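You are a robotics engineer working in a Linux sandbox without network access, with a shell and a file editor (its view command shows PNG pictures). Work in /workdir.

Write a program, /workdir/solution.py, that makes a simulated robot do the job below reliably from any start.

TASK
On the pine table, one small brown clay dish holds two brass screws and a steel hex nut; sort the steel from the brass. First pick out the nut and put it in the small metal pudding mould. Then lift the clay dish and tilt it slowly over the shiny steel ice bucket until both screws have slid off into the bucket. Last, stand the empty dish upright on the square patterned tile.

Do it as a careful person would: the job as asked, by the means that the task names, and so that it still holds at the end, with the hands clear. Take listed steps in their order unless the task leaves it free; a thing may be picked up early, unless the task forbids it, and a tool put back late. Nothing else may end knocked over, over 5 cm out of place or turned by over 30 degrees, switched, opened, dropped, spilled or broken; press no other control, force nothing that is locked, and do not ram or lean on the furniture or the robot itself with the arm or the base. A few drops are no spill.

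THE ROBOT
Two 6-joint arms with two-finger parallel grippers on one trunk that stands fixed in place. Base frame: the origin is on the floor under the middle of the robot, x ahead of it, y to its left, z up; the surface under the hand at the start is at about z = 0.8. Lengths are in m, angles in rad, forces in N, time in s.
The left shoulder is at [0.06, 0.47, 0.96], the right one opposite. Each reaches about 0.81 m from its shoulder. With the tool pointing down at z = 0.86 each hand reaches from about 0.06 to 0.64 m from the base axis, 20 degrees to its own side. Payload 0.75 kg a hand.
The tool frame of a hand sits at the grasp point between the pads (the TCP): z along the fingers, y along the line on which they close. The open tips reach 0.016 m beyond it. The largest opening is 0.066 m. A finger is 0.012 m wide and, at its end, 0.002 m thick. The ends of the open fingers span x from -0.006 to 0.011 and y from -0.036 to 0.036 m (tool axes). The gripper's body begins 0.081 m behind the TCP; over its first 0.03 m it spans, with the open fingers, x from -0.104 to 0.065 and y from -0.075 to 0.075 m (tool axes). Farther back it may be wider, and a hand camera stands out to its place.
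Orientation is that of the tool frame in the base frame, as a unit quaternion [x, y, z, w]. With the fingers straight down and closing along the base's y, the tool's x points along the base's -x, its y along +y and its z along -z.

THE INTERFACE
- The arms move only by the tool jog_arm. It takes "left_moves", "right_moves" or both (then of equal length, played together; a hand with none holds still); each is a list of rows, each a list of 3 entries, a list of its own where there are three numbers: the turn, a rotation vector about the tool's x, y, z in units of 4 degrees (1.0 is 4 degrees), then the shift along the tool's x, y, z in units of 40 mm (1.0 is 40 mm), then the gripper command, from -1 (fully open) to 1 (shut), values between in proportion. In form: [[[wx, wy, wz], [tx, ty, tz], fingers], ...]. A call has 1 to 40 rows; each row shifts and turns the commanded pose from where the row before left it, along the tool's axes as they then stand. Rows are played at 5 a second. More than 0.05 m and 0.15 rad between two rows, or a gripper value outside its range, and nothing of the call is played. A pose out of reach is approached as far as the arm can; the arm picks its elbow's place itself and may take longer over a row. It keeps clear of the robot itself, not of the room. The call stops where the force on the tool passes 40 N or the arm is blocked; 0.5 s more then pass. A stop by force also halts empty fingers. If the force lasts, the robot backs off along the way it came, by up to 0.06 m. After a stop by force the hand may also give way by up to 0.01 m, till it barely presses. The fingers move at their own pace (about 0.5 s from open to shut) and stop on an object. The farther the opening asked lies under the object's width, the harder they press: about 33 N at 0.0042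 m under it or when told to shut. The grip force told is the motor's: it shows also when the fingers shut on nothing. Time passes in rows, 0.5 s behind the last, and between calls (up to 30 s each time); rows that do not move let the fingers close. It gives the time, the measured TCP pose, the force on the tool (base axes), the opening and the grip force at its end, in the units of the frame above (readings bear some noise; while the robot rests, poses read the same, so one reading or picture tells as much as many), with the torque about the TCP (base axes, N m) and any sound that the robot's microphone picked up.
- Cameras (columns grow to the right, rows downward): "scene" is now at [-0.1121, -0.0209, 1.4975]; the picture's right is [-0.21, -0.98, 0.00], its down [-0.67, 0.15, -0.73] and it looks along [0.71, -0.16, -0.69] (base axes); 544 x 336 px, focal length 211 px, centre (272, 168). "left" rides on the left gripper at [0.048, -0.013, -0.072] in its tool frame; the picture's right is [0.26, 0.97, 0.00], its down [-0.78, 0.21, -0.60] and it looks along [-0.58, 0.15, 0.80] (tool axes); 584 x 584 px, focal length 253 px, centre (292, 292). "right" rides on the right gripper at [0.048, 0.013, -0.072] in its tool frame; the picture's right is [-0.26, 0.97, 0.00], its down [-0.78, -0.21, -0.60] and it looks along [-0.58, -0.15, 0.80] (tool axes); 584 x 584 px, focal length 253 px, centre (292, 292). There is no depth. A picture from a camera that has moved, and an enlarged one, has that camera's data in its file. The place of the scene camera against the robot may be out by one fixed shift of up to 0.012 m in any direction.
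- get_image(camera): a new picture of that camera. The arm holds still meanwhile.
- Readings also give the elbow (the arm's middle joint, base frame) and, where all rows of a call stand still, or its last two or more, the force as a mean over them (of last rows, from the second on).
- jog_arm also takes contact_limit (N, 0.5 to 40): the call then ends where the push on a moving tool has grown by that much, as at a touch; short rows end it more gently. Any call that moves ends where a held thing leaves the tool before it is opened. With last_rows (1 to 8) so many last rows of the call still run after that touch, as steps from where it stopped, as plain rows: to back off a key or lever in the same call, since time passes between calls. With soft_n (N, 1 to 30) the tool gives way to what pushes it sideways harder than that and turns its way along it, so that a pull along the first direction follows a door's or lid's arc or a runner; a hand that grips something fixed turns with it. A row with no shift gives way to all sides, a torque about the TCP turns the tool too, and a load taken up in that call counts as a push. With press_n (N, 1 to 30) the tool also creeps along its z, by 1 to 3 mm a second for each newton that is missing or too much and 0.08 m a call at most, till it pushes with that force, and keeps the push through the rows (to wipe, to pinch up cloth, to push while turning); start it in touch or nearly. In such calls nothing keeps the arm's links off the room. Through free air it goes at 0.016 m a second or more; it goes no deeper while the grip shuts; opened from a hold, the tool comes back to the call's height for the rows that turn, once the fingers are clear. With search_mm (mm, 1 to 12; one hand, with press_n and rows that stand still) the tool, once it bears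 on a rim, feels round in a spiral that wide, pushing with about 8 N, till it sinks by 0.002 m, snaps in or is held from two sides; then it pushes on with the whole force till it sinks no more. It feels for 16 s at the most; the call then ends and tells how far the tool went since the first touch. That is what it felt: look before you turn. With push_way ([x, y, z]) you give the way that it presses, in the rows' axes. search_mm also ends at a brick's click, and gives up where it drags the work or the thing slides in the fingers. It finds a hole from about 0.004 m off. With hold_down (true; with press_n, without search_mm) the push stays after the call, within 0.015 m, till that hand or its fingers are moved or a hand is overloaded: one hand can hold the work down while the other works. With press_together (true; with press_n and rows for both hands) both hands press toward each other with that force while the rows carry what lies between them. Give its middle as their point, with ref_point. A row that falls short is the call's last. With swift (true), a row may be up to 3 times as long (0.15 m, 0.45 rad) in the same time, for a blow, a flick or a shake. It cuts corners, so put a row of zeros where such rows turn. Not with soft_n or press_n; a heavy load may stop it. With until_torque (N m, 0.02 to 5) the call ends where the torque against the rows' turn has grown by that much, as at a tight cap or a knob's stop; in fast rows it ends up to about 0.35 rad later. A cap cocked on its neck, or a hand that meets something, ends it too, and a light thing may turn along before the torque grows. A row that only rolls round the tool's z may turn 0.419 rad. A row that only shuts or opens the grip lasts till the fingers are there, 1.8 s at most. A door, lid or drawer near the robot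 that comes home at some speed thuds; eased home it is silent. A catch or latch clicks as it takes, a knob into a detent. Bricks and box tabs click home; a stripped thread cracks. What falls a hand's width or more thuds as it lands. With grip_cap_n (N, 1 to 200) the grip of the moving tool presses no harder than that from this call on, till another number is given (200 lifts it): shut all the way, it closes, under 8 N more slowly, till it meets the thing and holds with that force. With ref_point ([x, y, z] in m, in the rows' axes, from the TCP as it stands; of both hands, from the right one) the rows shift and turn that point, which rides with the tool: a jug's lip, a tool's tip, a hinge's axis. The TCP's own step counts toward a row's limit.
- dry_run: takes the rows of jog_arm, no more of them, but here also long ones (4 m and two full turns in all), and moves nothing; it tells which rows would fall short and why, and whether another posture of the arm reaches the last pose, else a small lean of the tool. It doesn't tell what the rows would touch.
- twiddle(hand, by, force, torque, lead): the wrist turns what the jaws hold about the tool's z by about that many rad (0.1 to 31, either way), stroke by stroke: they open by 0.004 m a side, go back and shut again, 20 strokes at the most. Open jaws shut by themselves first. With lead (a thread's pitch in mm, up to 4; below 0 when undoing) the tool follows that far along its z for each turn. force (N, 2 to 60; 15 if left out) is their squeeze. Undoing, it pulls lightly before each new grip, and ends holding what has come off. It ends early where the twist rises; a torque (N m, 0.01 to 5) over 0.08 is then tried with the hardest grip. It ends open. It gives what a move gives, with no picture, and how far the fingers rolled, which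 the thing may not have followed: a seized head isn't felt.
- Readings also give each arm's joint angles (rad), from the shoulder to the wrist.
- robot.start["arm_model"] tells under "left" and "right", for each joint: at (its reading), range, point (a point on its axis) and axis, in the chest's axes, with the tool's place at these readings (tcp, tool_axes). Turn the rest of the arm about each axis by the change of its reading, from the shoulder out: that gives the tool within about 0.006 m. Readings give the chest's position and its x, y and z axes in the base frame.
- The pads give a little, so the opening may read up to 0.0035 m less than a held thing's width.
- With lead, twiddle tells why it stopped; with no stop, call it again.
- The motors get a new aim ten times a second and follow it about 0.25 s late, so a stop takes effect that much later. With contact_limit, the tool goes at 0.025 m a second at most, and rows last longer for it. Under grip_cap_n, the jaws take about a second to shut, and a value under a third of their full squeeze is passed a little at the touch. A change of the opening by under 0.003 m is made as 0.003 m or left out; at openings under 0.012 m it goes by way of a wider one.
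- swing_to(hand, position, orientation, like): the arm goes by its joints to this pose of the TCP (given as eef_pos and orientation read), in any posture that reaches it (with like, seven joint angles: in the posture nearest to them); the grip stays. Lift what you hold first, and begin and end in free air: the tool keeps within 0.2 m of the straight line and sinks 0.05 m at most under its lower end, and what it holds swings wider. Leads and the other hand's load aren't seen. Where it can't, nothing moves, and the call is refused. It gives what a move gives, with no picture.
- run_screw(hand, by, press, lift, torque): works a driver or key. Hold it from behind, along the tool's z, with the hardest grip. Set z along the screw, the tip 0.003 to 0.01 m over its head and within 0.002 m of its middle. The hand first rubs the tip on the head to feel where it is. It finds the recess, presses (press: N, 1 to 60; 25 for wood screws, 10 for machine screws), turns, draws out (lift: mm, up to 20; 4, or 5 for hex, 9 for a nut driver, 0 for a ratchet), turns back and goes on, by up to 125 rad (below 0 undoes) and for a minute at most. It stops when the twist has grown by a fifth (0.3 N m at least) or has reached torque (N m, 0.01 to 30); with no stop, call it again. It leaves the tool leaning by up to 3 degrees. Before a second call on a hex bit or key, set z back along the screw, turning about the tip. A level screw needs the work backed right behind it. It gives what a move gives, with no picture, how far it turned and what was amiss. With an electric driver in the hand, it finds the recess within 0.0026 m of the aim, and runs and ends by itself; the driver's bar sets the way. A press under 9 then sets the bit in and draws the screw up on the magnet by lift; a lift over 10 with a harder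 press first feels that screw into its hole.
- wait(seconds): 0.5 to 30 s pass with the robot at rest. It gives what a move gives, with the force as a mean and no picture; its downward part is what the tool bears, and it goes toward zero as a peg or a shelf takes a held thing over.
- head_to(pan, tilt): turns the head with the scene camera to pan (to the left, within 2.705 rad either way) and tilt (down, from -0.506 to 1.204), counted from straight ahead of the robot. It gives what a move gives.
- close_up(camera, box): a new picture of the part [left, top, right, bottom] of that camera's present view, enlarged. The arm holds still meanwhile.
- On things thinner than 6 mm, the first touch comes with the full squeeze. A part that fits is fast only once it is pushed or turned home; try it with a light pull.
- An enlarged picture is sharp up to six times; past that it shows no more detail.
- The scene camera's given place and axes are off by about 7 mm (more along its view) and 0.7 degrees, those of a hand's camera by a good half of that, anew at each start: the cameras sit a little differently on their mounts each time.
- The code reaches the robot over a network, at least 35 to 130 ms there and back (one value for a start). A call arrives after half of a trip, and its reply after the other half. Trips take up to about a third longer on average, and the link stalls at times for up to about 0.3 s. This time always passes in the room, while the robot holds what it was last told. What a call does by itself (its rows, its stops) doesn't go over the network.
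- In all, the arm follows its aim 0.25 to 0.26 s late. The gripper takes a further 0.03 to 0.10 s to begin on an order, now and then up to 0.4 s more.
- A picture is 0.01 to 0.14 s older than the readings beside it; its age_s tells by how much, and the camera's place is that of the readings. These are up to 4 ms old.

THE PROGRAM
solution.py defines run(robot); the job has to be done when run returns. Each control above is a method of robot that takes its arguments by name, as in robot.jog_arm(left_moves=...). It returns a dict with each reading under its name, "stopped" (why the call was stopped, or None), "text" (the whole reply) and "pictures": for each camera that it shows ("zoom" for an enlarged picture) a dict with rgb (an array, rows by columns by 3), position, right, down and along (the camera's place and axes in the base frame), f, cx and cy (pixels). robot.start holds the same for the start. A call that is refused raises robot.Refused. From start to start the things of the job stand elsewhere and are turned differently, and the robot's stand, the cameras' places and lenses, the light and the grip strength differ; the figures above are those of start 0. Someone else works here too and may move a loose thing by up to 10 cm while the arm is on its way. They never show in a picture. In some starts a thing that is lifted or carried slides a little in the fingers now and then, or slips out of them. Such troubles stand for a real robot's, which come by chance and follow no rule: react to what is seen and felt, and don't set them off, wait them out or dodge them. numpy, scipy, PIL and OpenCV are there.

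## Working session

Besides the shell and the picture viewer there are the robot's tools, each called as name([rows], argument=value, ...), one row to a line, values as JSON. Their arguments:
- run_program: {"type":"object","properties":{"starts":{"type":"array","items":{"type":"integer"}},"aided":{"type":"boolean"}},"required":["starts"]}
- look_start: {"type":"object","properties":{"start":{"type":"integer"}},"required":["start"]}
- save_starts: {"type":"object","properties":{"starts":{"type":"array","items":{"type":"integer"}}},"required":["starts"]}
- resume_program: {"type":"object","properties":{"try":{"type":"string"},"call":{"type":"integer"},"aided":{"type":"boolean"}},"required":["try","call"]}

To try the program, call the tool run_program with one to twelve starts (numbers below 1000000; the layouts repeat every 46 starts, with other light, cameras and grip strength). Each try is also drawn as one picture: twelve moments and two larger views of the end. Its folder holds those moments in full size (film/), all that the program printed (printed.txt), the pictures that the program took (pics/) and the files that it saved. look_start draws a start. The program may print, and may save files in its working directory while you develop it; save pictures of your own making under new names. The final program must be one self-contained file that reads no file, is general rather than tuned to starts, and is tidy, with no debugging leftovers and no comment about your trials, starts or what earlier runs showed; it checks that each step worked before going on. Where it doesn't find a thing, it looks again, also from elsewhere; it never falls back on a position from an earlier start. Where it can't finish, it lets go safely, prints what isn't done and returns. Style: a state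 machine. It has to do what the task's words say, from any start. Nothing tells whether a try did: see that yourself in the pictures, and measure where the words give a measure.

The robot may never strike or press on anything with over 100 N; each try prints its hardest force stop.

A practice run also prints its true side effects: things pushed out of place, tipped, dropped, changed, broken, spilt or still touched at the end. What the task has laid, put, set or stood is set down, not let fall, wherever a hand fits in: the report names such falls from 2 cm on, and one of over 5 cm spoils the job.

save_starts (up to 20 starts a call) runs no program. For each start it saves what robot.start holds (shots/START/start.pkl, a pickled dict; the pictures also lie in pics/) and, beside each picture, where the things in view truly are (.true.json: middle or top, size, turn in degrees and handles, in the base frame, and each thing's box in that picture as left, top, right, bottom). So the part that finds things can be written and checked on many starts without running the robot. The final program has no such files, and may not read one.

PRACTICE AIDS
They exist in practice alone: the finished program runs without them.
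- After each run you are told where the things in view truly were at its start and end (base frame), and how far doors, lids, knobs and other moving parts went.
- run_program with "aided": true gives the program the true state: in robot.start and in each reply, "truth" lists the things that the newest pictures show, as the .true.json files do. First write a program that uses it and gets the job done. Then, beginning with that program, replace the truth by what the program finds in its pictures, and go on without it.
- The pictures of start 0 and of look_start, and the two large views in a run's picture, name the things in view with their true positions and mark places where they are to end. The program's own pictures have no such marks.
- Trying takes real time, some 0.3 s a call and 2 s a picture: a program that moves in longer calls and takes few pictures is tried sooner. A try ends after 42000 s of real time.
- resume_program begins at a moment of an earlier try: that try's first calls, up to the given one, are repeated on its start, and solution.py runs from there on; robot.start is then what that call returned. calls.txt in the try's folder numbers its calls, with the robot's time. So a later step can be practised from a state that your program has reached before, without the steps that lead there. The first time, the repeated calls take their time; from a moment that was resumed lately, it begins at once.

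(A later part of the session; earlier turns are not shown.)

View /workdir/runs/025_start168/film.png

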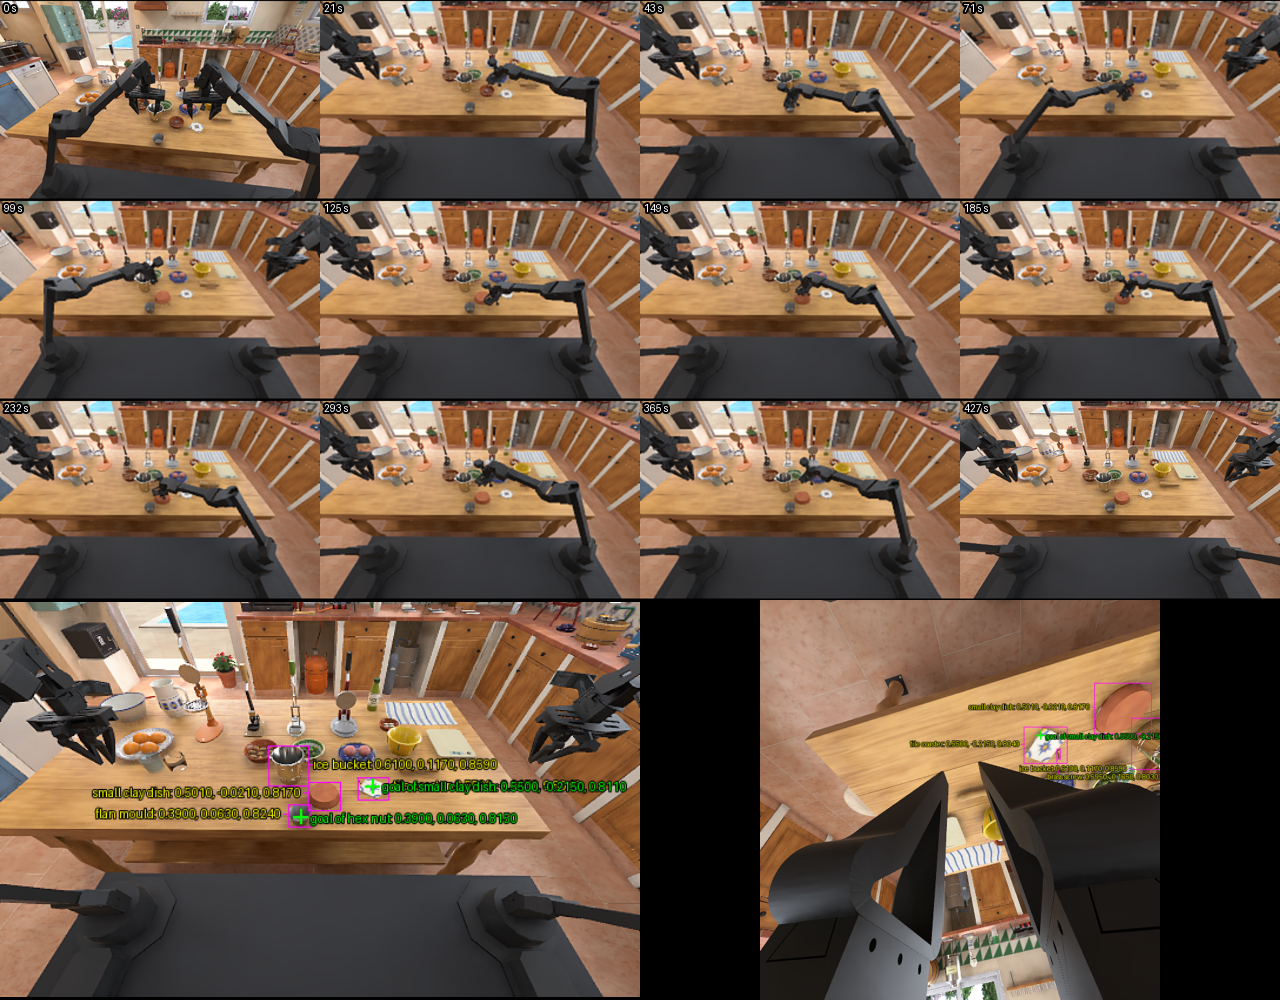

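```bash
cd /workdir && ls && wc -l src/*.py && cat build.sh && cat src/10_head.py src/30_arm.py
```

```text
a0.txt
a1.txt
build.sh
chk.py
dev
e.py
fb.sh
lg.sh
log.txt
mont.py
pics
runs
sh.py
shots
sm.sh
solution.py
src
start0
t1.py
t10.py
t11.py
t12.py
t13.py
t14.py
t15.py
t16.py
t17.py
t18.py
t19.py
t2.py
t20.py
t21.py
t22.py
t23.py
t24.py
t25.py
t26.py
t27.py
t28.py
t29.py
t3.py
t30.py
t31.py
t32.py
t33.py
t34.py
t35.py
t36.py
t37.py
t38.py
t39.py
t4.py
t5.py
t6.py
t7.py
t8.py
t9.py
tab.py
tab2.py
v
   50 src/10_head.py
  119 src/20_kin.py
  158 src/30_arm.py
  409 src/40_vision.py
  330 src/50_plan.py
  613 src/60_job.py
 1679 total
#!/bin/sh
cd /workdir; cat src/*.py > solution.py; [ "$1" = final ] || cat dev/debug.py >> solution.py; cd /tmp && python -c "import sys;sys.path.insert(0,'/workdir');import solution" && wc -l /workdir/solution.py
"""Sort the steel from the brass.

The nut goes from the clay dish into the pudding mould, the screws are poured into the ice bucket,
and the dish is stood on the tile.  The scene camera finds the things, a planner picks arm and
posture, the hand cameras steer the last centimetres, and a state machine checks every step.
"""
from dataclasses import dataclass, field, replace

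import cv2
import numpy as np
from scipy.ndimage import gaussian_filter1d
from scipy.spatial import cKDTree
from scipy.spatial.transform import Rotation

TABLE_Z = 0.8
UP = np.array([0.0, 0.0, 1.0])
SIDES = ("left", "right")


@dataclass(frozen=True)
class Shape:
    """A thing taken as round: its greatest radius, its height, its inner radii at foot and top, its floor."""
    reach: float
    height: float
    hollow: tuple = None
    floor: float = 0.0


SHAPES = {
    "dish": Shape(0.06, 0.033, (0.044, 0.053), 0.006),
    "mould": Shape(0.039, 0.049, (0.025, 0.036), 0.004),
    "bucket": Shape(0.078, 0.118),
    "tile": Shape(0.064, 0.008),
}
DISH_FLOOR = SHAPES["dish"].floor
NUT_WIDTH, NUT_HEIGHT = 0.0175, 0.008
HELD_GAPS = {"nut": (0.006, 0.0215), "screw": (0.0015, 0.012), "dish": (0.0015, 0.013)}  # openings of a sound grip


@dataclass
class Part:
    """A nut or a screw: the point of the ground under it, a bearing to grip it in, and what lies about."""
    kind: str
    place: np.ndarray
    across: float
    in_dish: bool = False
    litter: np.ndarray = field(default_factory=lambda: np.zeros((0, 3)))

    def shifted(self, offset):
        return replace(self, place=self.place + offset, litter=self.litter + offset)


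# ---------------------------------------------------------------- moving an arm

class Setback(Exception):
    """A step did not work out."""


class Link:
    """The robot's controls, with the newest readings kept at hand."""

    def __init__(self, robot):
        self.robot, self.reading = robot, robot.start

    def call(self, control, **arguments):
        try:
            reply = getattr(self.robot, control)(**arguments)
        except self.robot.Refused as refusal:
            raise Setback(f"{control} was refused: {refusal}") from refusal
        if "left_eef_pos" in reply:
            self.reading = reply
        return reply


class Arm:
    """One arm, with what has been learned about its errors.

    Friction holds the joints back, so every aim is led by a learned amount.  The hand truly leans
    otherwise than it reads (lean), and it finds things a little off the scene camera's places (offset).
    """

    def __init__(self, link, side):
        self.link, self.side = link, side
        self.lean, self.offset, self.camera_error = np.eye(3), None, None
        self.load, self.hold = None, None
        camera, (tip, axes) = link.reading["pictures"][side], self.read_pose
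        self.eye, self.gaze = (camera["position"] - tip) @ axes, camera["along"] @ axes  # its camera, in tool axes
        self.grip, self.aim = -1.0, self.read_pose
        self.way, self.learned = np.zeros(6), {1: np.zeros(6), -1: np.zeros(6)}

    @property
    def q(self):
        mirror = -1 if self.side == "left" else 1
        angles = np.array(self.link.reading[self.side + "_joint angles"])
        return angles[[0, 1, 3, 4, 5, 6]] * [mirror, 1, 1, mirror, 1, mirror]

    @property
    def read_pose(self):
        axes = Rotation.from_quat(self.link.reading[self.side + "_orientation"]).as_matrix()
        return np.array(self.link.reading[self.side + "_eef_pos"]) + axes @ TCP_TO_TIP, axes

    @property
    def pose(self):
        tip, axes = self.read_pose
        return tip, self.lean.T @ axes

    @property
    def gap(self):
        return self.link.reading[self.side + "_finger_gap"]

    @property
    def dish_hold(self):
        return self.hold if self.load == "dish" else None

    def joints(self, pose):
        return joints_for(self.side, pose[0], self.lean @ pose[1])

    def pose_at(self, q):
        tip, axes = forward(self.side, q)
        return tip, self.lean.T @ axes

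    def lead(self, q):
        rising = np.array([0.002, 0.006, 0.004, 0.003, 0.004, 0.002]) + self.learned[1]
        falling = self.learned[-1] - [0.003, 0.017 + 0.026 * max(q[1], 0), 0.008, 0.003, 0.004, 0.002]
        return np.where(self.way > 0, rising, np.where(self.way < 0, falling, 0.0))

    def rows_to(self, pose):
        """The rows of jog_arm that take the aim to this pose."""
        rows = []
        for tip, axes in blend(self.aim, pose, 0.045, 0.14):
            shift = self.aim[1].T @ (tip - self.aim[0] - (axes - self.aim[1]) @ TCP_TO_TIP)
            rows.append([(turn_of(self.aim[1].T @ axes) / np.radians(4)).tolist(), (shift / 0.04).tolist(), self.grip])
            self.aim = tip, axes
        return rows

    def play(self, rows, rests=1):
        """Plays the rows and rests a moment; False where the robot stopped them."""
        rows = rows + [[[0.0] * 3, [0.0] * 3, self.grip]] * rests
        for first in range(0, len(rows), 40):
            stopped = self.link.call("jog_arm", **{self.side + "_moves": rows[first:first + 40]})["stopped"]
            if stopped:
                self.aim, self.way = self.read_pose, np.zeros(6)
            if self.load and self.gap < HELD_GAPS[self.load][0]:
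                raise Setback(f"the {self.load} slipped from the fingers")
            if stopped:
                return False
        return True

    def drive(self, goals, learn=True):
        """Takes the joints through these angles, one row each."""
        expected, driven, rows = self.q, np.zeros(6, bool), []
        held = joints_for(self.side, *self.aim)[0]
        for goal in goals:
            step = goal - expected
            moving = (np.abs(step) > 0.002) | (step * self.way > 0.0003)
            self.way = np.where(moving, np.sign(step), self.way)
            expected = np.where(moving, goal, expected)
            driven |= moving
            rows += self.rows_to(forward(self.side, np.where(driven, expected + self.lead(expected), held)))
        if not self.play(rows):
            return False
        if learn:
            miss = np.clip(expected - self.q, -0.012, 0.012) * driven
            for way in (1, -1):
                self.learned[way] = np.clip(self.learned[way] + miss * np.where(self.way == way, 0.7, 0.3), -0.02, 0.02)
        return True

    def follow(self, path, learn=True):
        """Drives along a path.  Friction alone can trip the force stop, so a stop is tried again."""
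        for _ in range(4):
            if self.drive(path, learn):
                return
            path = path[np.argmin(length(path - self.q)):]
            path = np.vstack([self.q + (path[0] - self.q) * np.array([[0.33], [0.67]]), path])
        raise Setback(f"the {self.side} arm is blocked")

    def glide(self, pose, step=0.008, learn=True):
        """Goes straight to a pose near by."""
        self.follow(np.array([self.joints(stage)[0] for stage in blend(self.pose, pose, step, 0.06)]), learn)

    def settle(self, pose, within):
        """Trims the tip's place in free air, sparing the shoulder, whose friction is by far the greatest."""
        for _ in range(4):
            miss = pose[0] - self.pose[0]
            if length(miss * [1, 1, 0.5]) < within:
                return
            q = self.q
            tip, axes = self.pose_at(q)
            tips, turned = self.pose_at(q + 1e-4 * np.eye(6))
            slopes = np.vstack([(tips - tip).T, 0.03 * turn_of(turned @ axes.T).T]) / 1e-4
            wanted = np.r_[miss, 0.03 * turn_of(pose[1] @ axes.T)]
            if length(miss) < 0.006:
                slopes[:, 1] = 0
            self.drive([q + np.linalg.solve(slopes.T @ slopes + 1e-4 * np.eye(6), slopes.T @ wanted)])

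    def touch_down(self, pose):
        """Sinks through the pose in short steps till the ground stops the hand, then stops pressing."""
        for depth in np.arange(-0.007, 0.024, 0.005):
            height = self.pose[0][2]
            self.follow(self.joints(lifted(pose, -depth))[0][None], learn=False)
            if depth > -0.005 and height - self.pose[0][2] < 0.002:
                break
        self.way = np.zeros(6)
        self.play(self.rows_to(forward(self.side, self.q - [0, 0.004, 0, 0, 0, 0])))

    def set_gap(self, gap):
        self.grip = float(np.clip(1 - 2 * gap / FULL_GAP, -1, 1))
        self.play([], rests=4)
```

```bash
cd /workdir && cat src/60_job.py
```

```text
# ---------------------------------------------------------------- the job

HEAD = {"pan": 0.0, "tilt": 0.85}
WORK_AREA = np.stack(combinations(np.arange(0.27, 0.76, 0.006), np.arange(-0.58, 0.58, 0.006), [TABLE_Z]), -1)
SHALLOW_HOLD = 0.025  # finger ends higher than this on the dish's wall call for a new grip
FARTHEST_MOVE = 0.17  # how far from its last place a thing is looked for
MOST_SETBACKS, MOST_POURS, MOST_STEPS = 14, 4, 110


class Job:
    """The state machine.  Every state is a method that returns the next state, or None at the end."""

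    def __init__(self, robot):
        self.link = Link(robot)
        self.arms = [Arm(self.link, side) for side in SIDES]
        self.arm = self.arms[0]  # the arm at work
        self.plan = None  # what it is to do next
        self.onward = {}  # for each arm, what the rest of the step costs with each hold on the dish
        self.things = {}  # places as the scene camera sees them
        self.portraits = {}  # scene views of each thing at its place
        self.overview = self.wide = self.first_wide = self.first_things = None
        self.open_places = WORK_AREA  # where the things of the job may stand
        self.part = None  # the nut or stray screw that is to be picked up before the dish
        self.litter = np.zeros((0, 3))  # the brass in the dish, from the dish's place
        self.strips, self.failed_grips, self.passed_over, self.setbacks = [], [], [], []
        self.hand_overs = self.pours = 0
        self.nut_sorted = self.poured = self.counted = self.dish_stood = self.screw_lost = False

    def run(self):
        state = self.survey
        for _ in range(MOST_STEPS):
            try:
                state = state()
            except Setback as setback:
                self.setbacks.append(str(setback))
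                state = self.recover if len(self.setbacks) < MOST_SETBACKS else None
            if state is None:
                break
        if self.screw_lost or not (self.nut_sorted and self.poured and self.dish_stood):
            self.give_up()

    @property
    def cargo(self):
        return self.part.kind if self.part else "dish"

    @property
    def goal(self):
        return {"nut": "mould", "screw": "dish", "dish": "tile" if self.poured else "bucket"}[self.cargo]

    # ------------------------------------------------------------ looking

    def offset(self, arm):
        known = [each.offset for each in (arm, *self.arms) if each.offset is not None]
        return known[0] if known else np.zeros(3)

    def world(self, arm):
        """The things that stand on the table, in this arm's reckoning."""
        return {kind: place + self.offset(arm) for kind, place in self.things.items() if kind != arm.load}

    def scene_view(self, points=None, show_load=False):
        """The scene camera's picture with the arms masked out, enlarged to frame the given points."""
        if points is None:
            view = self.overview = View(self.link.call("get_image", camera="scene")["pictures"]["scene"])
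        else:
            size, pixels = np.array(self.overview.seen.shape[::-1]), self.overview.project(points)
            box = size * np.clip((np.ptp(pixels, axis=0) / size).max(), 1 / 6, 1)
            corner = np.clip((pixels.min(0) + pixels.max(0) - box) / 2, 0, size - box)
            box = np.r_[corner, corner + box].round().astype(int).tolist()
            view = View(self.link.call("close_up", camera="scene", box=box)["pictures"]["zoom"])
        for arm in self.arms:
            centres, radii = body_balls(arm, arm.q, arm.gap, None if show_load else arm.dish_hold)
            view.hide_balls(centres - self.offset(arm), radii + (0.03 if arm.offset is None else 0.015))
        return view

    def hand_view(self, arm):
        picture = self.link.call("get_image", camera=arm.side)["pictures"][arm.side]
        return hand_view(picture, arm.read_pose, arm.gap, arm.camera_error, arm.lean)

    def look_around(self):
        """Views through the cameras of the empty hands, from one standpoint after another, each with its offset."""
        views = []
        for arm in [arm for arm in self.arms if not arm.load]:
            for pose in lookouts(arm):
                self.travel(arm, pose)
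                views.append((self.hand_view(arm), self.offset(arm)))
            self.step_aside(arm)
        return views

    def calibrate(self, arm):
        """Finds the fingers in their own camera, against one piece of table or another."""
        for yaw in (0.0, 0.6, -0.6):
            self.travel(arm, park_pose(arm, yaw))
            picture = self.link.call("get_image", camera=arm.side)["pictures"][arm.side]
            arm.camera_error = camera_error(View(picture), arm.read_pose, arm.gap)
            if arm.camera_error is not None:
                return
        arm.camera_error = np.zeros(3)

    def look_for(self, kind, centre, radius):
        """An enlarged scene view, and where it shows a thing within this radius (or None)."""
        frame = [centre + ring(radius + SHAPES[kind].reach, z, 8) for z in (0, SHAPES[kind].height)]
        view = self.scene_view(np.vstack(frame), show_load=kind == "dish")
        return view, locate(view, kind, places_round(centre, radius, 0.004))

    def search(self, kind, guesses):
        """Takes a closer look at each of these places till it finds the thing."""
        for guess in guesses:
            view, place = self.look_for(kind, guess, 0.04)
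            if place is not None:
                stayed = kind in self.things and length(place - self.things[kind]) < 0.004
                self.portraits[kind] = [view] + (self.portraits[kind][1:] if stayed else [])
                self.things[kind] = place
                return True
        return False

    def find_things(self):
        """Finds all that stands on the table; what the scene camera misses, the hands' cameras look for."""
        if self.overview is None:
            self.link.call("head_to", **HEAD)
            self.scene_view()
        self.wide = self.scene_view(np.vstack([WORK_AREA, WORK_AREA + 0.1 * UP]))
        regions = {kind: self.open_places for kind in without(SHAPES, self.arm.load)}
        for kind in without(self.things, "dish"):
            regions[kind] = self.open_places[level(self.open_places - self.things[kind]) < FARTHEST_MOVE]
        missing = [kind for kind in regions if not self.search(kind, likeliest(self.wide, kind, regions[kind]))]
        if self.arm.load != "dish" and "dish" not in missing and "tile" in self.things:
            if level(self.things["dish"] - self.things["tile"]) < 0.09:
                top = on_tile(self.things)[2] + 0.02
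                self.things["dish"] = self.wide.crossing(self.things["dish"] + 0.02 * UP, top) - 0.02 * UP
                missing = [kind for kind in missing if kind != "tile"]
        views = self.look_around() if missing else []
        for kind in missing:
            seen = [(locate(view, kind, regions[kind] + offset), offset) for view, offset in views]
            guesses = [place - offset for place, offset in seen if place is not None]
            if not guesses and not {"mould": self.nut_sorted, "bucket": self.poured}.get(kind):
                raise Setback(f"the {kind} is not to be found")
            if guesses and not self.search(kind, guesses):
                self.things[kind] = np.median(guesses, 0)
                self.portraits[kind] = [self.look_for(kind, self.things[kind], 0.04)[0]]
        if not self.strips:
            self.portray_table()

    def front(self):
        """How near to the robot a thing may stand on the table."""
        return table_front(self.wide, min(place[0] for place in self.things.values())) + 0.02

    def strip_view(self, cells):
        return self.scene_view(cells[::100, ::100].reshape(-1, 3))

    def portray_table(self):
        """Notes how the table looks at first, so that its clutter is never taken for a thing of the job."""
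        self.first_wide, self.first_things = self.wide, dict(self.things)
        self.open_places = WORK_AREA[bareness(self.wide, WORK_AREA, 0.04, self.things) > 0.6]
        for y in np.arange(-0.48, 0.5, 0.24):
            cells = level_grid(np.array([self.front() + 0.19, y, TABLE_Z + 0.003]), 0.2)[:, 50:-50]
            view = self.strip_view(cells)
            self.strips.append((cells, metal(view, cells), view.clear_of(self.things, cells)))

    def find_strays(self):
        """The nut and the screws that lie loose on the table, the nut first."""
        moved = {kind: place for kind, place in self.first_things.items() if level(self.things[kind] - place) > 0.01}
        parts = []
        for cells, before, known in self.strips:
            view = self.strip_view(cells)
            vacated = view.under(moved, cells)
            bare = (known | vacated) & view.clear_of(self.things, cells)
            parts += loose_parts(view, cells, bare, 0.25, before * ~vacated)
        parts = [part for part in parts if all(length(part.place - place) > 0.02 for place in self.passed_over)]
        return sorted(parts, key=lambda part: part.kind)

    def confirm(self, *kinds):
        """Makes sure that these things are still where they were."""
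        for kind in kinds:
            known = self.things[kind]
            view, place = self.look_for(kind, known, 0.125)
            shift = np.nan if place is None else level(place - known)
            if shift < 0.012:
                continue
            alike = np.fmax.reduce([resemblance(view, earlier, kind, known) for earlier in self.portraits[kind]])
            self.portraits[kind][1:] = [view]
            if alike < 0.3 or (shift > 0.035 and not alike > 0.6):
                raise Setback(f"the {kind} is not where it was")

    def sight(self, kind, radius):
        """Finds a thing with the hand's camera and learns the arm's errors from it.  Returns the straightened view."""
        arm = self.arm
        view, expected = self.hand_view(arm), self.world(arm)[kind]
        place = align(view, kind, expected, radius)
        if place is None or abs(place[2] - expected[2]) > 0.03:
            raise Setback(f"the {arm.side} camera does not find the {kind} standing")
        if length(place - expected) > (0.05 if arm.offset is None else 0.025):
            self.things[kind] = at_height(place - self.offset(arm), self.things[kind][2])
        arm.lean, arm.offset = view.lean, place - self.things[kind]
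        return view

    def sight_part(self, part, close):
        """The part as the hand's camera finds it, from close by or from a stand-off."""
        arm = self.arm
        if part.in_dish:
            view = self.sight("dish", 0.012 if close else 0.11)
            dish = self.world(arm)["dish"]
            floor = dish + DISH_FLOOR * UP
            seen = find_nut(view, at_height(part.place, floor[2]), 0.012) if close else find_nut(view, floor, 0.04)
            seen = seen and replace(seen, in_dish=True, litter=find_brass(view, dish))
        else:
            view, radius = self.hand_view(arm), 0.02 if close else 0.05
            seen = part.kind == "nut" and find_nut(view, part.place, radius, 0.008 if close else 1e-5)
            cells = level_grid(part.place + 0.003 * UP, radius + 0.03)
            near = loose_parts(view, cells, view.clear_of(self.world(arm), cells), 0.18)
            near = [each for each in near if each.kind == part.kind]
            seen = seen or min(near, key=lambda each: length(each.place - part.place), default=None)
            if not seen and not close:
                self.passed_over.append(self.part.place)
        if not seen:
            raise Setback(f"the {arm.side} camera does not find the {part.kind}")
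        return seen

    def sight_load(self):
        """Learns from the scene camera's view of the held dish by how much the arm is off in this posture."""
        arm = self.arm
        reckoned = held_place(arm.hold, arm.pose)
        place = self.look_for("dish", reckoned - arm.offset, 0.035)[1]
        if place is not None:
            arm.offset = reckoned - place

    def check_hold(self):
        """Measures how the dish now sits in the fingers, and looks whether there is brass in it."""
        arm = self.arm
        view = self.hand_view(arm)
        view.straighten(swing(UP, arm.pose[1] @ arm.hold[1][2]))
        place = align(view, "dish", held_place(arm.hold, (view.tip, view.lean.T @ arm.read_pose[1])), 0.012)
        if place is not None:
            arm.hold = facing(view.tip - place, view.lean.T @ arm.read_pose[1])
            self.note_brass(find_brass(view, place))

    def note_brass(self, brass):
        if len(brass) and self.pours < MOST_POURS:
            self.poured = False

    # ------------------------------------------------------------ moving

    def travel(self, arm, pose, within=None):
        arm.follow(route(arm, pose, self.world(arm)))
        if within:
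            arm.settle(pose, within)

    def step_aside(self, arm):
        """Takes an arm out of the scene camera's way; with a load it stays low and over the table."""
        if arm.load:
            self.travel(arm, waiting_pose(arm, self.world(arm)))
        elif length(arm.pose[0] - park_pose(arm)[0]) > 0.05:
            self.travel(arm, park_pose(arm))

    def approach(self, target, axes):
        """Goes to where the hand's camera sees the target, and looks whether anything has moved meanwhile."""
        arm = self.arm
        self.travel(arm, stand_off(arm, target, axes, self.world(arm)))
        self.confirm(*self.world(arm))

    def hover(self, kind, above, axes, within):
        """Brings the hand to a point counted from a thing's place, steering by its camera.  Returns the last view."""
        for _ in range(3):
            tip = self.world(self.arm)[kind] + above
            self.travel(self.arm, (tip, axes), within)
            view = self.sight(kind, 0.03)
            if length(self.world(self.arm)[kind] + above - tip) < 0.008:
                break
        return view

    def set_down(self, place, pose):
        """Brings the load to a place, lowers it till the ground bears it, lets go and draws the hand clear."""
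        arm = self.arm
        from_place = pose[0] - place - self.offset(arm)
        self.travel(arm, within_reach(arm, lifted(pose, 0.04)))
        self.confirm(*self.world(arm))
        if arm.load == "dish":
            self.sight_load()
        pose = place + self.offset(arm) + from_place, pose[1]
        arm.glide(lifted(pose, 0.012), 0.005)
        arm.settle(lifted(pose, 0.012), 0.003)
        arm.touch_down(pose)
        self.release(0.02 if arm.load == "dish" else NUT_GAP)

    def release(self, gap):
        arm = self.arm
        arm.load = arm.hold = None
        arm.set_gap(gap)
        tip, axes = arm.pose
        arm.glide(within_reach(arm, (tip + 0.03 * UP - 0.025 * axes[:, 2], axes)), 0.006)

    def let_go_inside(self, pose):
        """Opens a little and shuts again: that shows that the part is gone, and keeps the fingers off the walls."""
        arm = self.arm
        kind, hold = arm.load, arm.hold
        for rise in (0.004, 0.008, 0.012):
            arm.load = arm.hold = None
            arm.set_gap(arm.gap + 0.006)
            arm.set_gap(0)
            if arm.gap < HELD_GAPS[kind][0]:
                return
            arm.load, arm.hold = kind, hold
            arm.glide(lifted(pose, rise), learn=False)
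        raise Setback(f"the {kind} does not come free")

    # ------------------------------------------------------------ weighing a hand-over

    def ways_on(self):
        """For each arm its holds on the cargo, and what it costs to reach the goal with each."""
        return {arm: goal_costs(arm, self.goal, without(self.world(arm), self.cargo)) for arm in self.arms}

    def spot_costs(self, arm, holds, spots):
        """For each spot and hold, how awkward it is for the arm to have the cargo stand there."""
        things = without(self.world(arm), self.cargo)
        return np.array([stand_costs(arm, holds, spot + self.offset(arm), things)[0].min(-1) for spot in spots])

    def bare_spots(self):
        """Spots of the table that have room for the cargo, and how cramped each is."""
        radius = SHAPES["dish"].reach if self.cargo == "dish" else 0.02
        spots, cramped = free_spots(without(self.things, self.cargo), radius, self.front())
        bare = bareness(self.wide, spots, radius + 0.01, {"dish": self.things["dish"]})
        return spots, np.where(bare > 0.7, cramped, np.inf)

    def relay_spots(self, ways):
        """Bare spots, each with the cost of taking the cargo up there and bringing it to its goal."""
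        spots, cramped = self.bare_spots()
        taking = np.full(len(spots), np.inf)
        for arm, (holds, costs) in ways.items():
            best = np.argsort(costs)[:min(np.isfinite(costs).sum(), 9)]
            if len(best):
                costs = self.spot_costs(arm, (holds[0][best], holds[1][best]), spots) + costs[best]
                taking = np.minimum(taking, costs.min(1))
        return spots, HAND_OVER_COST * (1 + self.hand_overs) + cramped + taking

    def laying(self, spots, costs):
        """The best way to set the load down on one of these spots."""
        arm = self.arm
        costs = costs + self.spot_costs(arm, arm.hold, spots) + level(spots - arm.pose[0])
        spot = spots[np.argmin(costs)]
        choice = best_pose(arm, *stand_costs(arm, arm.hold, spot + self.offset(arm), self.world(arm)))
        return replace(choice, cost=costs.min(), details=spot)

    # ------------------------------------------------------------ states

    def survey(self):
        """With both arms out of the way, finds everything and decides what is left to do."""
        for arm in self.arms:
            if arm.camera_error is None:
                self.calibrate(arm)
            self.step_aside(arm)
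        self.find_things()
        if self.arm.load:
            return self.choose_way
        dish = self.things["dish"]
        view = self.scene_view(dish + ring(0.11, 0.015))
        self.litter = find_brass(view, dish) - dish
        self.note_brass(self.litter)
        nut = find_nut(view, dish + DISH_FLOOR * UP, 0.04)
        self.part = nut and replace(nut, in_dish=True, litter=dish + self.litter)
        if not nut and (self.pours or self.setbacks or not self.nut_sorted):
            self.part = next(iter(self.find_strays()), None)
        if self.cargo == "nut":
            self.nut_sorted = False
        elif not self.nut_sorted:
            return self.seek_nut
        if self.part:
            return self.choose_pinch
        if self.poured and not self.counted:
            return self.count_screws
        self.dish_stood = self.poured and stands_on_tile(view, self.first_wide, self.things)
        return None if self.dish_stood else self.choose_dish_grip

    def seek_nut(self):
        """The scene camera does not show the nut: the hands look into dish and mould, and over the table."""
        for vessel in ("dish", "mould"):
            plan = cheapest(drop_in(arm, vessel, self.world(arm)) for arm in self.arms)
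            if not np.isfinite(plan.cost):
                continue
            self.arm = arm = plan.arm
            self.approach(plan.pose[0], plan.pose[1])
            self.sight(vessel, 0.11)
            view = self.hover(vessel, 0.085 * UP - 0.04 * plan.pose[1][:, 0], plan.pose[1], 0.005)
            place = self.world(arm)[vessel]
            nut = vessel == "dish" and find_nut(view, place + DISH_FLOOR * UP, 0.04)
            self.step_aside(arm)
            if nut:
                self.part = replace(nut, in_dish=True, litter=find_brass(view, place)).shifted(-arm.offset)
                return self.choose_pinch
            if vessel == "mould" and holds_nut(view, place):
                self.nut_sorted = True
                return self.survey
        for view, offset in self.look_around():
            nut = find_nut(view, at_height(view.tip, TABLE_Z) + [0.08, 0, offset[2]], 0.2)
            if nut:
                self.part = nut.shifted(-offset)
                return self.choose_pinch
        raise Setback("the nut is not to be found")

    def choose_pinch(self):
        drops = [drop_in(arm, self.goal, self.world(arm)).cost for arm in self.arms]
        grips = [pinch(arm, self.part.shifted(self.offset(arm)), self.world(arm)) for arm in self.arms]
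        self.plan = cheapest(replace(grip, cost=grip.cost + min(drop, min(drops) + HAND_OVER_COST + 1))
                             for grip, drop in zip(grips, drops))
        if not np.isfinite(self.plan.cost):
            if self.cargo == "screw":
                self.passed_over.append(self.part.place)
                self.screw_lost = True
            raise Setback(f"the {self.cargo} or the {self.goal} is out of reach")
        self.arm = self.plan.arm
        return self.pick_part

    def pick_part(self):
        arm, plan = self.arm, self.plan
        arm.set_gap(NUT_GAP)
        for _ in range(2):
            self.approach(self.part.place + self.offset(arm), plan.pose[1])
            part = self.sight_part(self.part.shifted(self.offset(arm)), close=False)
            plan = pinch(arm, part, self.world(arm), arm.pose[1], self.failed_grips)
            if not np.isfinite(plan.cost):
                raise Setback(f"there is no grip on the {part.kind}")
            if length(turn_of(plan.pose[1] @ arm.pose[1].T)) < 0.45:
                break
        pose = plan.pose
        self.travel(arm, lifted(pose, 0.035))
        for _ in range(3):
            arm.glide(lifted(pose, 0.018))
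            arm.settle(lifted(pose, 0.018), 0.002)
            shift = self.sight_part(part, close=True).place - part.place
            part, pose = part.shifted(shift), (pose[0] + shift, pose[1])
            if length(shift) < 0.005:
                break
        arm.glide(lifted(pose, 0.011), 0.004)
        arm.settle(lifted(pose, 0.011), 0.001)
        if part.in_dish:
            arm.glide(lifted(pose, -0.003), 0.003, learn=False)
        else:
            arm.touch_down(pose)
        arm.set_gap(0)
        least, most = HELD_GAPS[part.kind]
        if not (0.0125 if part.in_dish else least) < arm.gap < most:
            self.failed_grips.append(pose[1])
            self.release(NUT_GAP)
            raise Setback(f"the fingers did not close on the {part.kind} alone")
        arm.load, arm.hold = part.kind, (pose[0] - part.place, arm.pose[1])
        arm.glide(within_reach(arm, lifted(arm.pose, 0.05)), 0.006)
        return self.choose_way

    def choose_way(self):
        """With the load in hand: on to its goal, or down on the table to be taken up anew."""
        arm, things = self.arm, self.world(self.arm)
        if arm.load == "dish":
            self.check_hold()
        if self.goal == "bucket":
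            self.plan, state = pour(arm, arm.hold, things), self.pour_screws
            self.plan.cost += 2 * HAND_OVER_COST * (arm.hold[0][2] > SHALLOW_HOLD)
        elif self.goal == "tile":
            self.plan = best_pose(arm, *stand_costs(arm, arm.hold, on_tile(things), without(things, "tile")))
            state = self.stand_dish
        else:
            self.plan, state = drop_in(arm, self.goal, things), self.put_part
        if self.plan.cost > HAND_OVER_COST + 1:
            relay = self.laying(*self.relay_spots(self.ways_on()))
            if self.plan.cost >= relay.cost + 1:
                self.plan, state = relay, self.hand_over
        return state

    def hand_over(self):
        if not np.isfinite(self.plan.cost):
            raise Setback(f"neither the {self.goal} nor a place to set the {self.cargo} down is in reach")
        self.set_down(self.plan.details, self.plan.pose)
        self.hand_overs += 1
        return self.survey

    def put_part(self):
        """Lays the nut in the mould, or a stray screw back in the dish."""
        arm, vessel = self.arm, self.goal
        self.approach(self.world(arm)[vessel] + 0.015 * UP, self.plan.pose[1])
        self.sight(vessel, 0.11)
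        plan = drop_in(arm, vessel, self.world(arm))
        if not np.isfinite(plan.cost):
            return self.choose_way
        target, axes = plan.pose[0] - self.world(arm)[vessel], plan.pose[1]
        self.hover(vessel, at_height(target, 0.064), axes, 0.002)
        pose = self.world(arm)[vessel] + target, axes
        arm.glide(lifted(pose, 0.03), 0.006)
        arm.settle(lifted(pose, 0.03), 0.002)
        arm.glide(pose, 0.005, learn=False)
        if arm.pose[0][2] > pose[0][2] + 0.01:
            raise Setback(f"the hand does not get into the {vessel}")
        self.let_go_inside(pose)
        arm.glide(within_reach(arm, lifted(pose, 0.075)), 0.006)
        self.hand_overs = 0
        if vessel == "mould":
            self.nut_sorted = holds_nut(self.sight("mould", 0.03), self.world(arm)["mould"])
        else:
            self.poured = False
        return self.survey

    def choose_dish_grip(self):
        ways = self.ways_on()
        spots, costs = self.relay_spots(ways)
        best = np.argsort(costs)[:40]
        for arm, (holds, direct) in ways.items():
            relayed = (self.spot_costs(arm, holds, spots[best]) + costs[best, None]).min(0)
            self.onward[arm] = np.minimum(direct, rim_holds(arm)[1] + relayed)
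        self.plan = cheapest(rim_grip(arm, self.world(arm), self.litter, self.onward[arm]) for arm in self.arms)
        if not np.isfinite(self.plan.cost):
            raise Setback(f"the dish or the {self.goal} is out of reach")
        self.arm = self.plan.arm
        return self.pick_dish

    def pick_dish(self):
        arm, plan = self.arm, self.plan
        arm.set_gap(RIM_GAP)
        self.approach(0.6 * self.world(arm)["dish"] + 0.4 * plan.pose[0], plan.pose[1])
        view = self.sight("dish", 0.11)
        dish = self.world(arm)["dish"]
        litter = np.vstack([self.litter, find_brass(view, dish) - dish])
        plan = rim_grip(arm, self.world(arm), litter, self.onward[arm], arm.pose[1])
        if not np.isfinite(plan.cost):
            raise Setback("there is no grip on the dish")
        target, axes = plan.pose[0] - dish, plan.pose[1]
        wall = UP + np.tan(WALL_LEAN) * heading(bearing(target))
        self.hover("dish", target + 0.042 * wall, axes, 0.003)
        pose = self.world(arm)["dish"] + target + 0.014 * wall, axes
        arm.glide(pose, 0.006)
        arm.settle(pose, 0.002)
        self.sight("dish", 0.012)
        pose = self.world(arm)["dish"] + target, axes
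        arm.glide(pose, 0.004, learn=False)
        if arm.pose[0][2] > pose[0][2] + 0.002:
            arm.settle(pose, 0.002)
        if arm.pose[0][2] > pose[0][2] + 0.006:
            raise Setback("the fingers do not get down beside the dish's wall")
        arm.set_gap(0)
        if not HELD_GAPS["dish"][0] < arm.gap < HELD_GAPS["dish"][1]:
            self.release(RIM_GAP)
            raise Setback("the fingers did not close on the dish's wall alone")
        arm.load, arm.hold = "dish", facing(arm.pose[0] - self.world(arm)["dish"], arm.pose[1])
        arm.glide(within_reach(arm, lifted(arm.pose, 0.035)), 0.005)
        return self.choose_way

    def pour_screws(self):
        arm, plan = self.arm, self.plan

        def tip(first, last, step):
            poses = pour_poses(arm, arm.hold, self.world(arm)["bucket"], *plan.details, degrees(first, last, step))
            arm.follow(arm.joints(poses)[0])

        self.travel(arm, plan.pose, 0.005)
        self.confirm("bucket")
        tip(0, 55, 2.5)
        try:
            self.confirm("bucket")
        except Setback:
            tip(55, 0, -5)
            raise
        self.pours, self.hand_overs = self.pours + 1, 0
        tip(55, 120, 2.5)
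        self.poured = True
        arm.play([], rests=8)
        tip(120, 0, -5)
        self.check_hold()
        if self.poured:
            return self.choose_way
        self.plan = self.laying(*self.relay_spots(self.ways_on()))
        return self.hand_over

    def count_screws(self):
        plan = cheapest(peer_down(arm, self.world(arm)["bucket"], self.world(arm)) for arm in self.arms)
        self.counted = True
        if np.isfinite(plan.cost):
            self.arm = arm = plan.arm
            self.travel(arm, plan.pose)
            self.hand_view(arm)
        return self.survey

    def stand_dish(self):
        self.set_down(on_tile(self.things), self.plan.pose)
        return self.survey

    def recover(self):
        """After a setback: lets go of what is not held soundly, draws the hand clear and looks again."""
        arm = self.arm
        if arm.load and arm.gap < HELD_GAPS[arm.load][0]:
            self.release(0.02)
        arm.glide(arm.pose_at(raised(arm, arm.q, CLEAR_Z)), 0.015)
        return self.survey

    def give_up(self):
        """Sets down what is held, draws the hands clear and tells what is left undone."""
        for attempt in range(4):
            try:
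                self.recover()
                if self.arm.load:
                    if attempt == 0:
                        self.survey()
                    plan = self.laying(*self.bare_spots())
                    self.set_down(plan.details, plan.pose)
                self.step_aside(self.arm)
                break
            except Setback as setback:
                self.setbacks.append(str(setback))
        steps = {"the nut is not in the mould": self.nut_sorted, 
                 "the screws are not both in the bucket": self.poured and not self.screw_lost,
                 "the dish is not on the tile": self.dish_stood, f"the {self.arm.load} is still held": not self.arm.load}
        print("Not done:", "; ".join(text for text, done in steps.items() if not done))
        print("Setbacks:", "; ".join(self.setbacks))


def run(robot):
    Job(robot).run()
```

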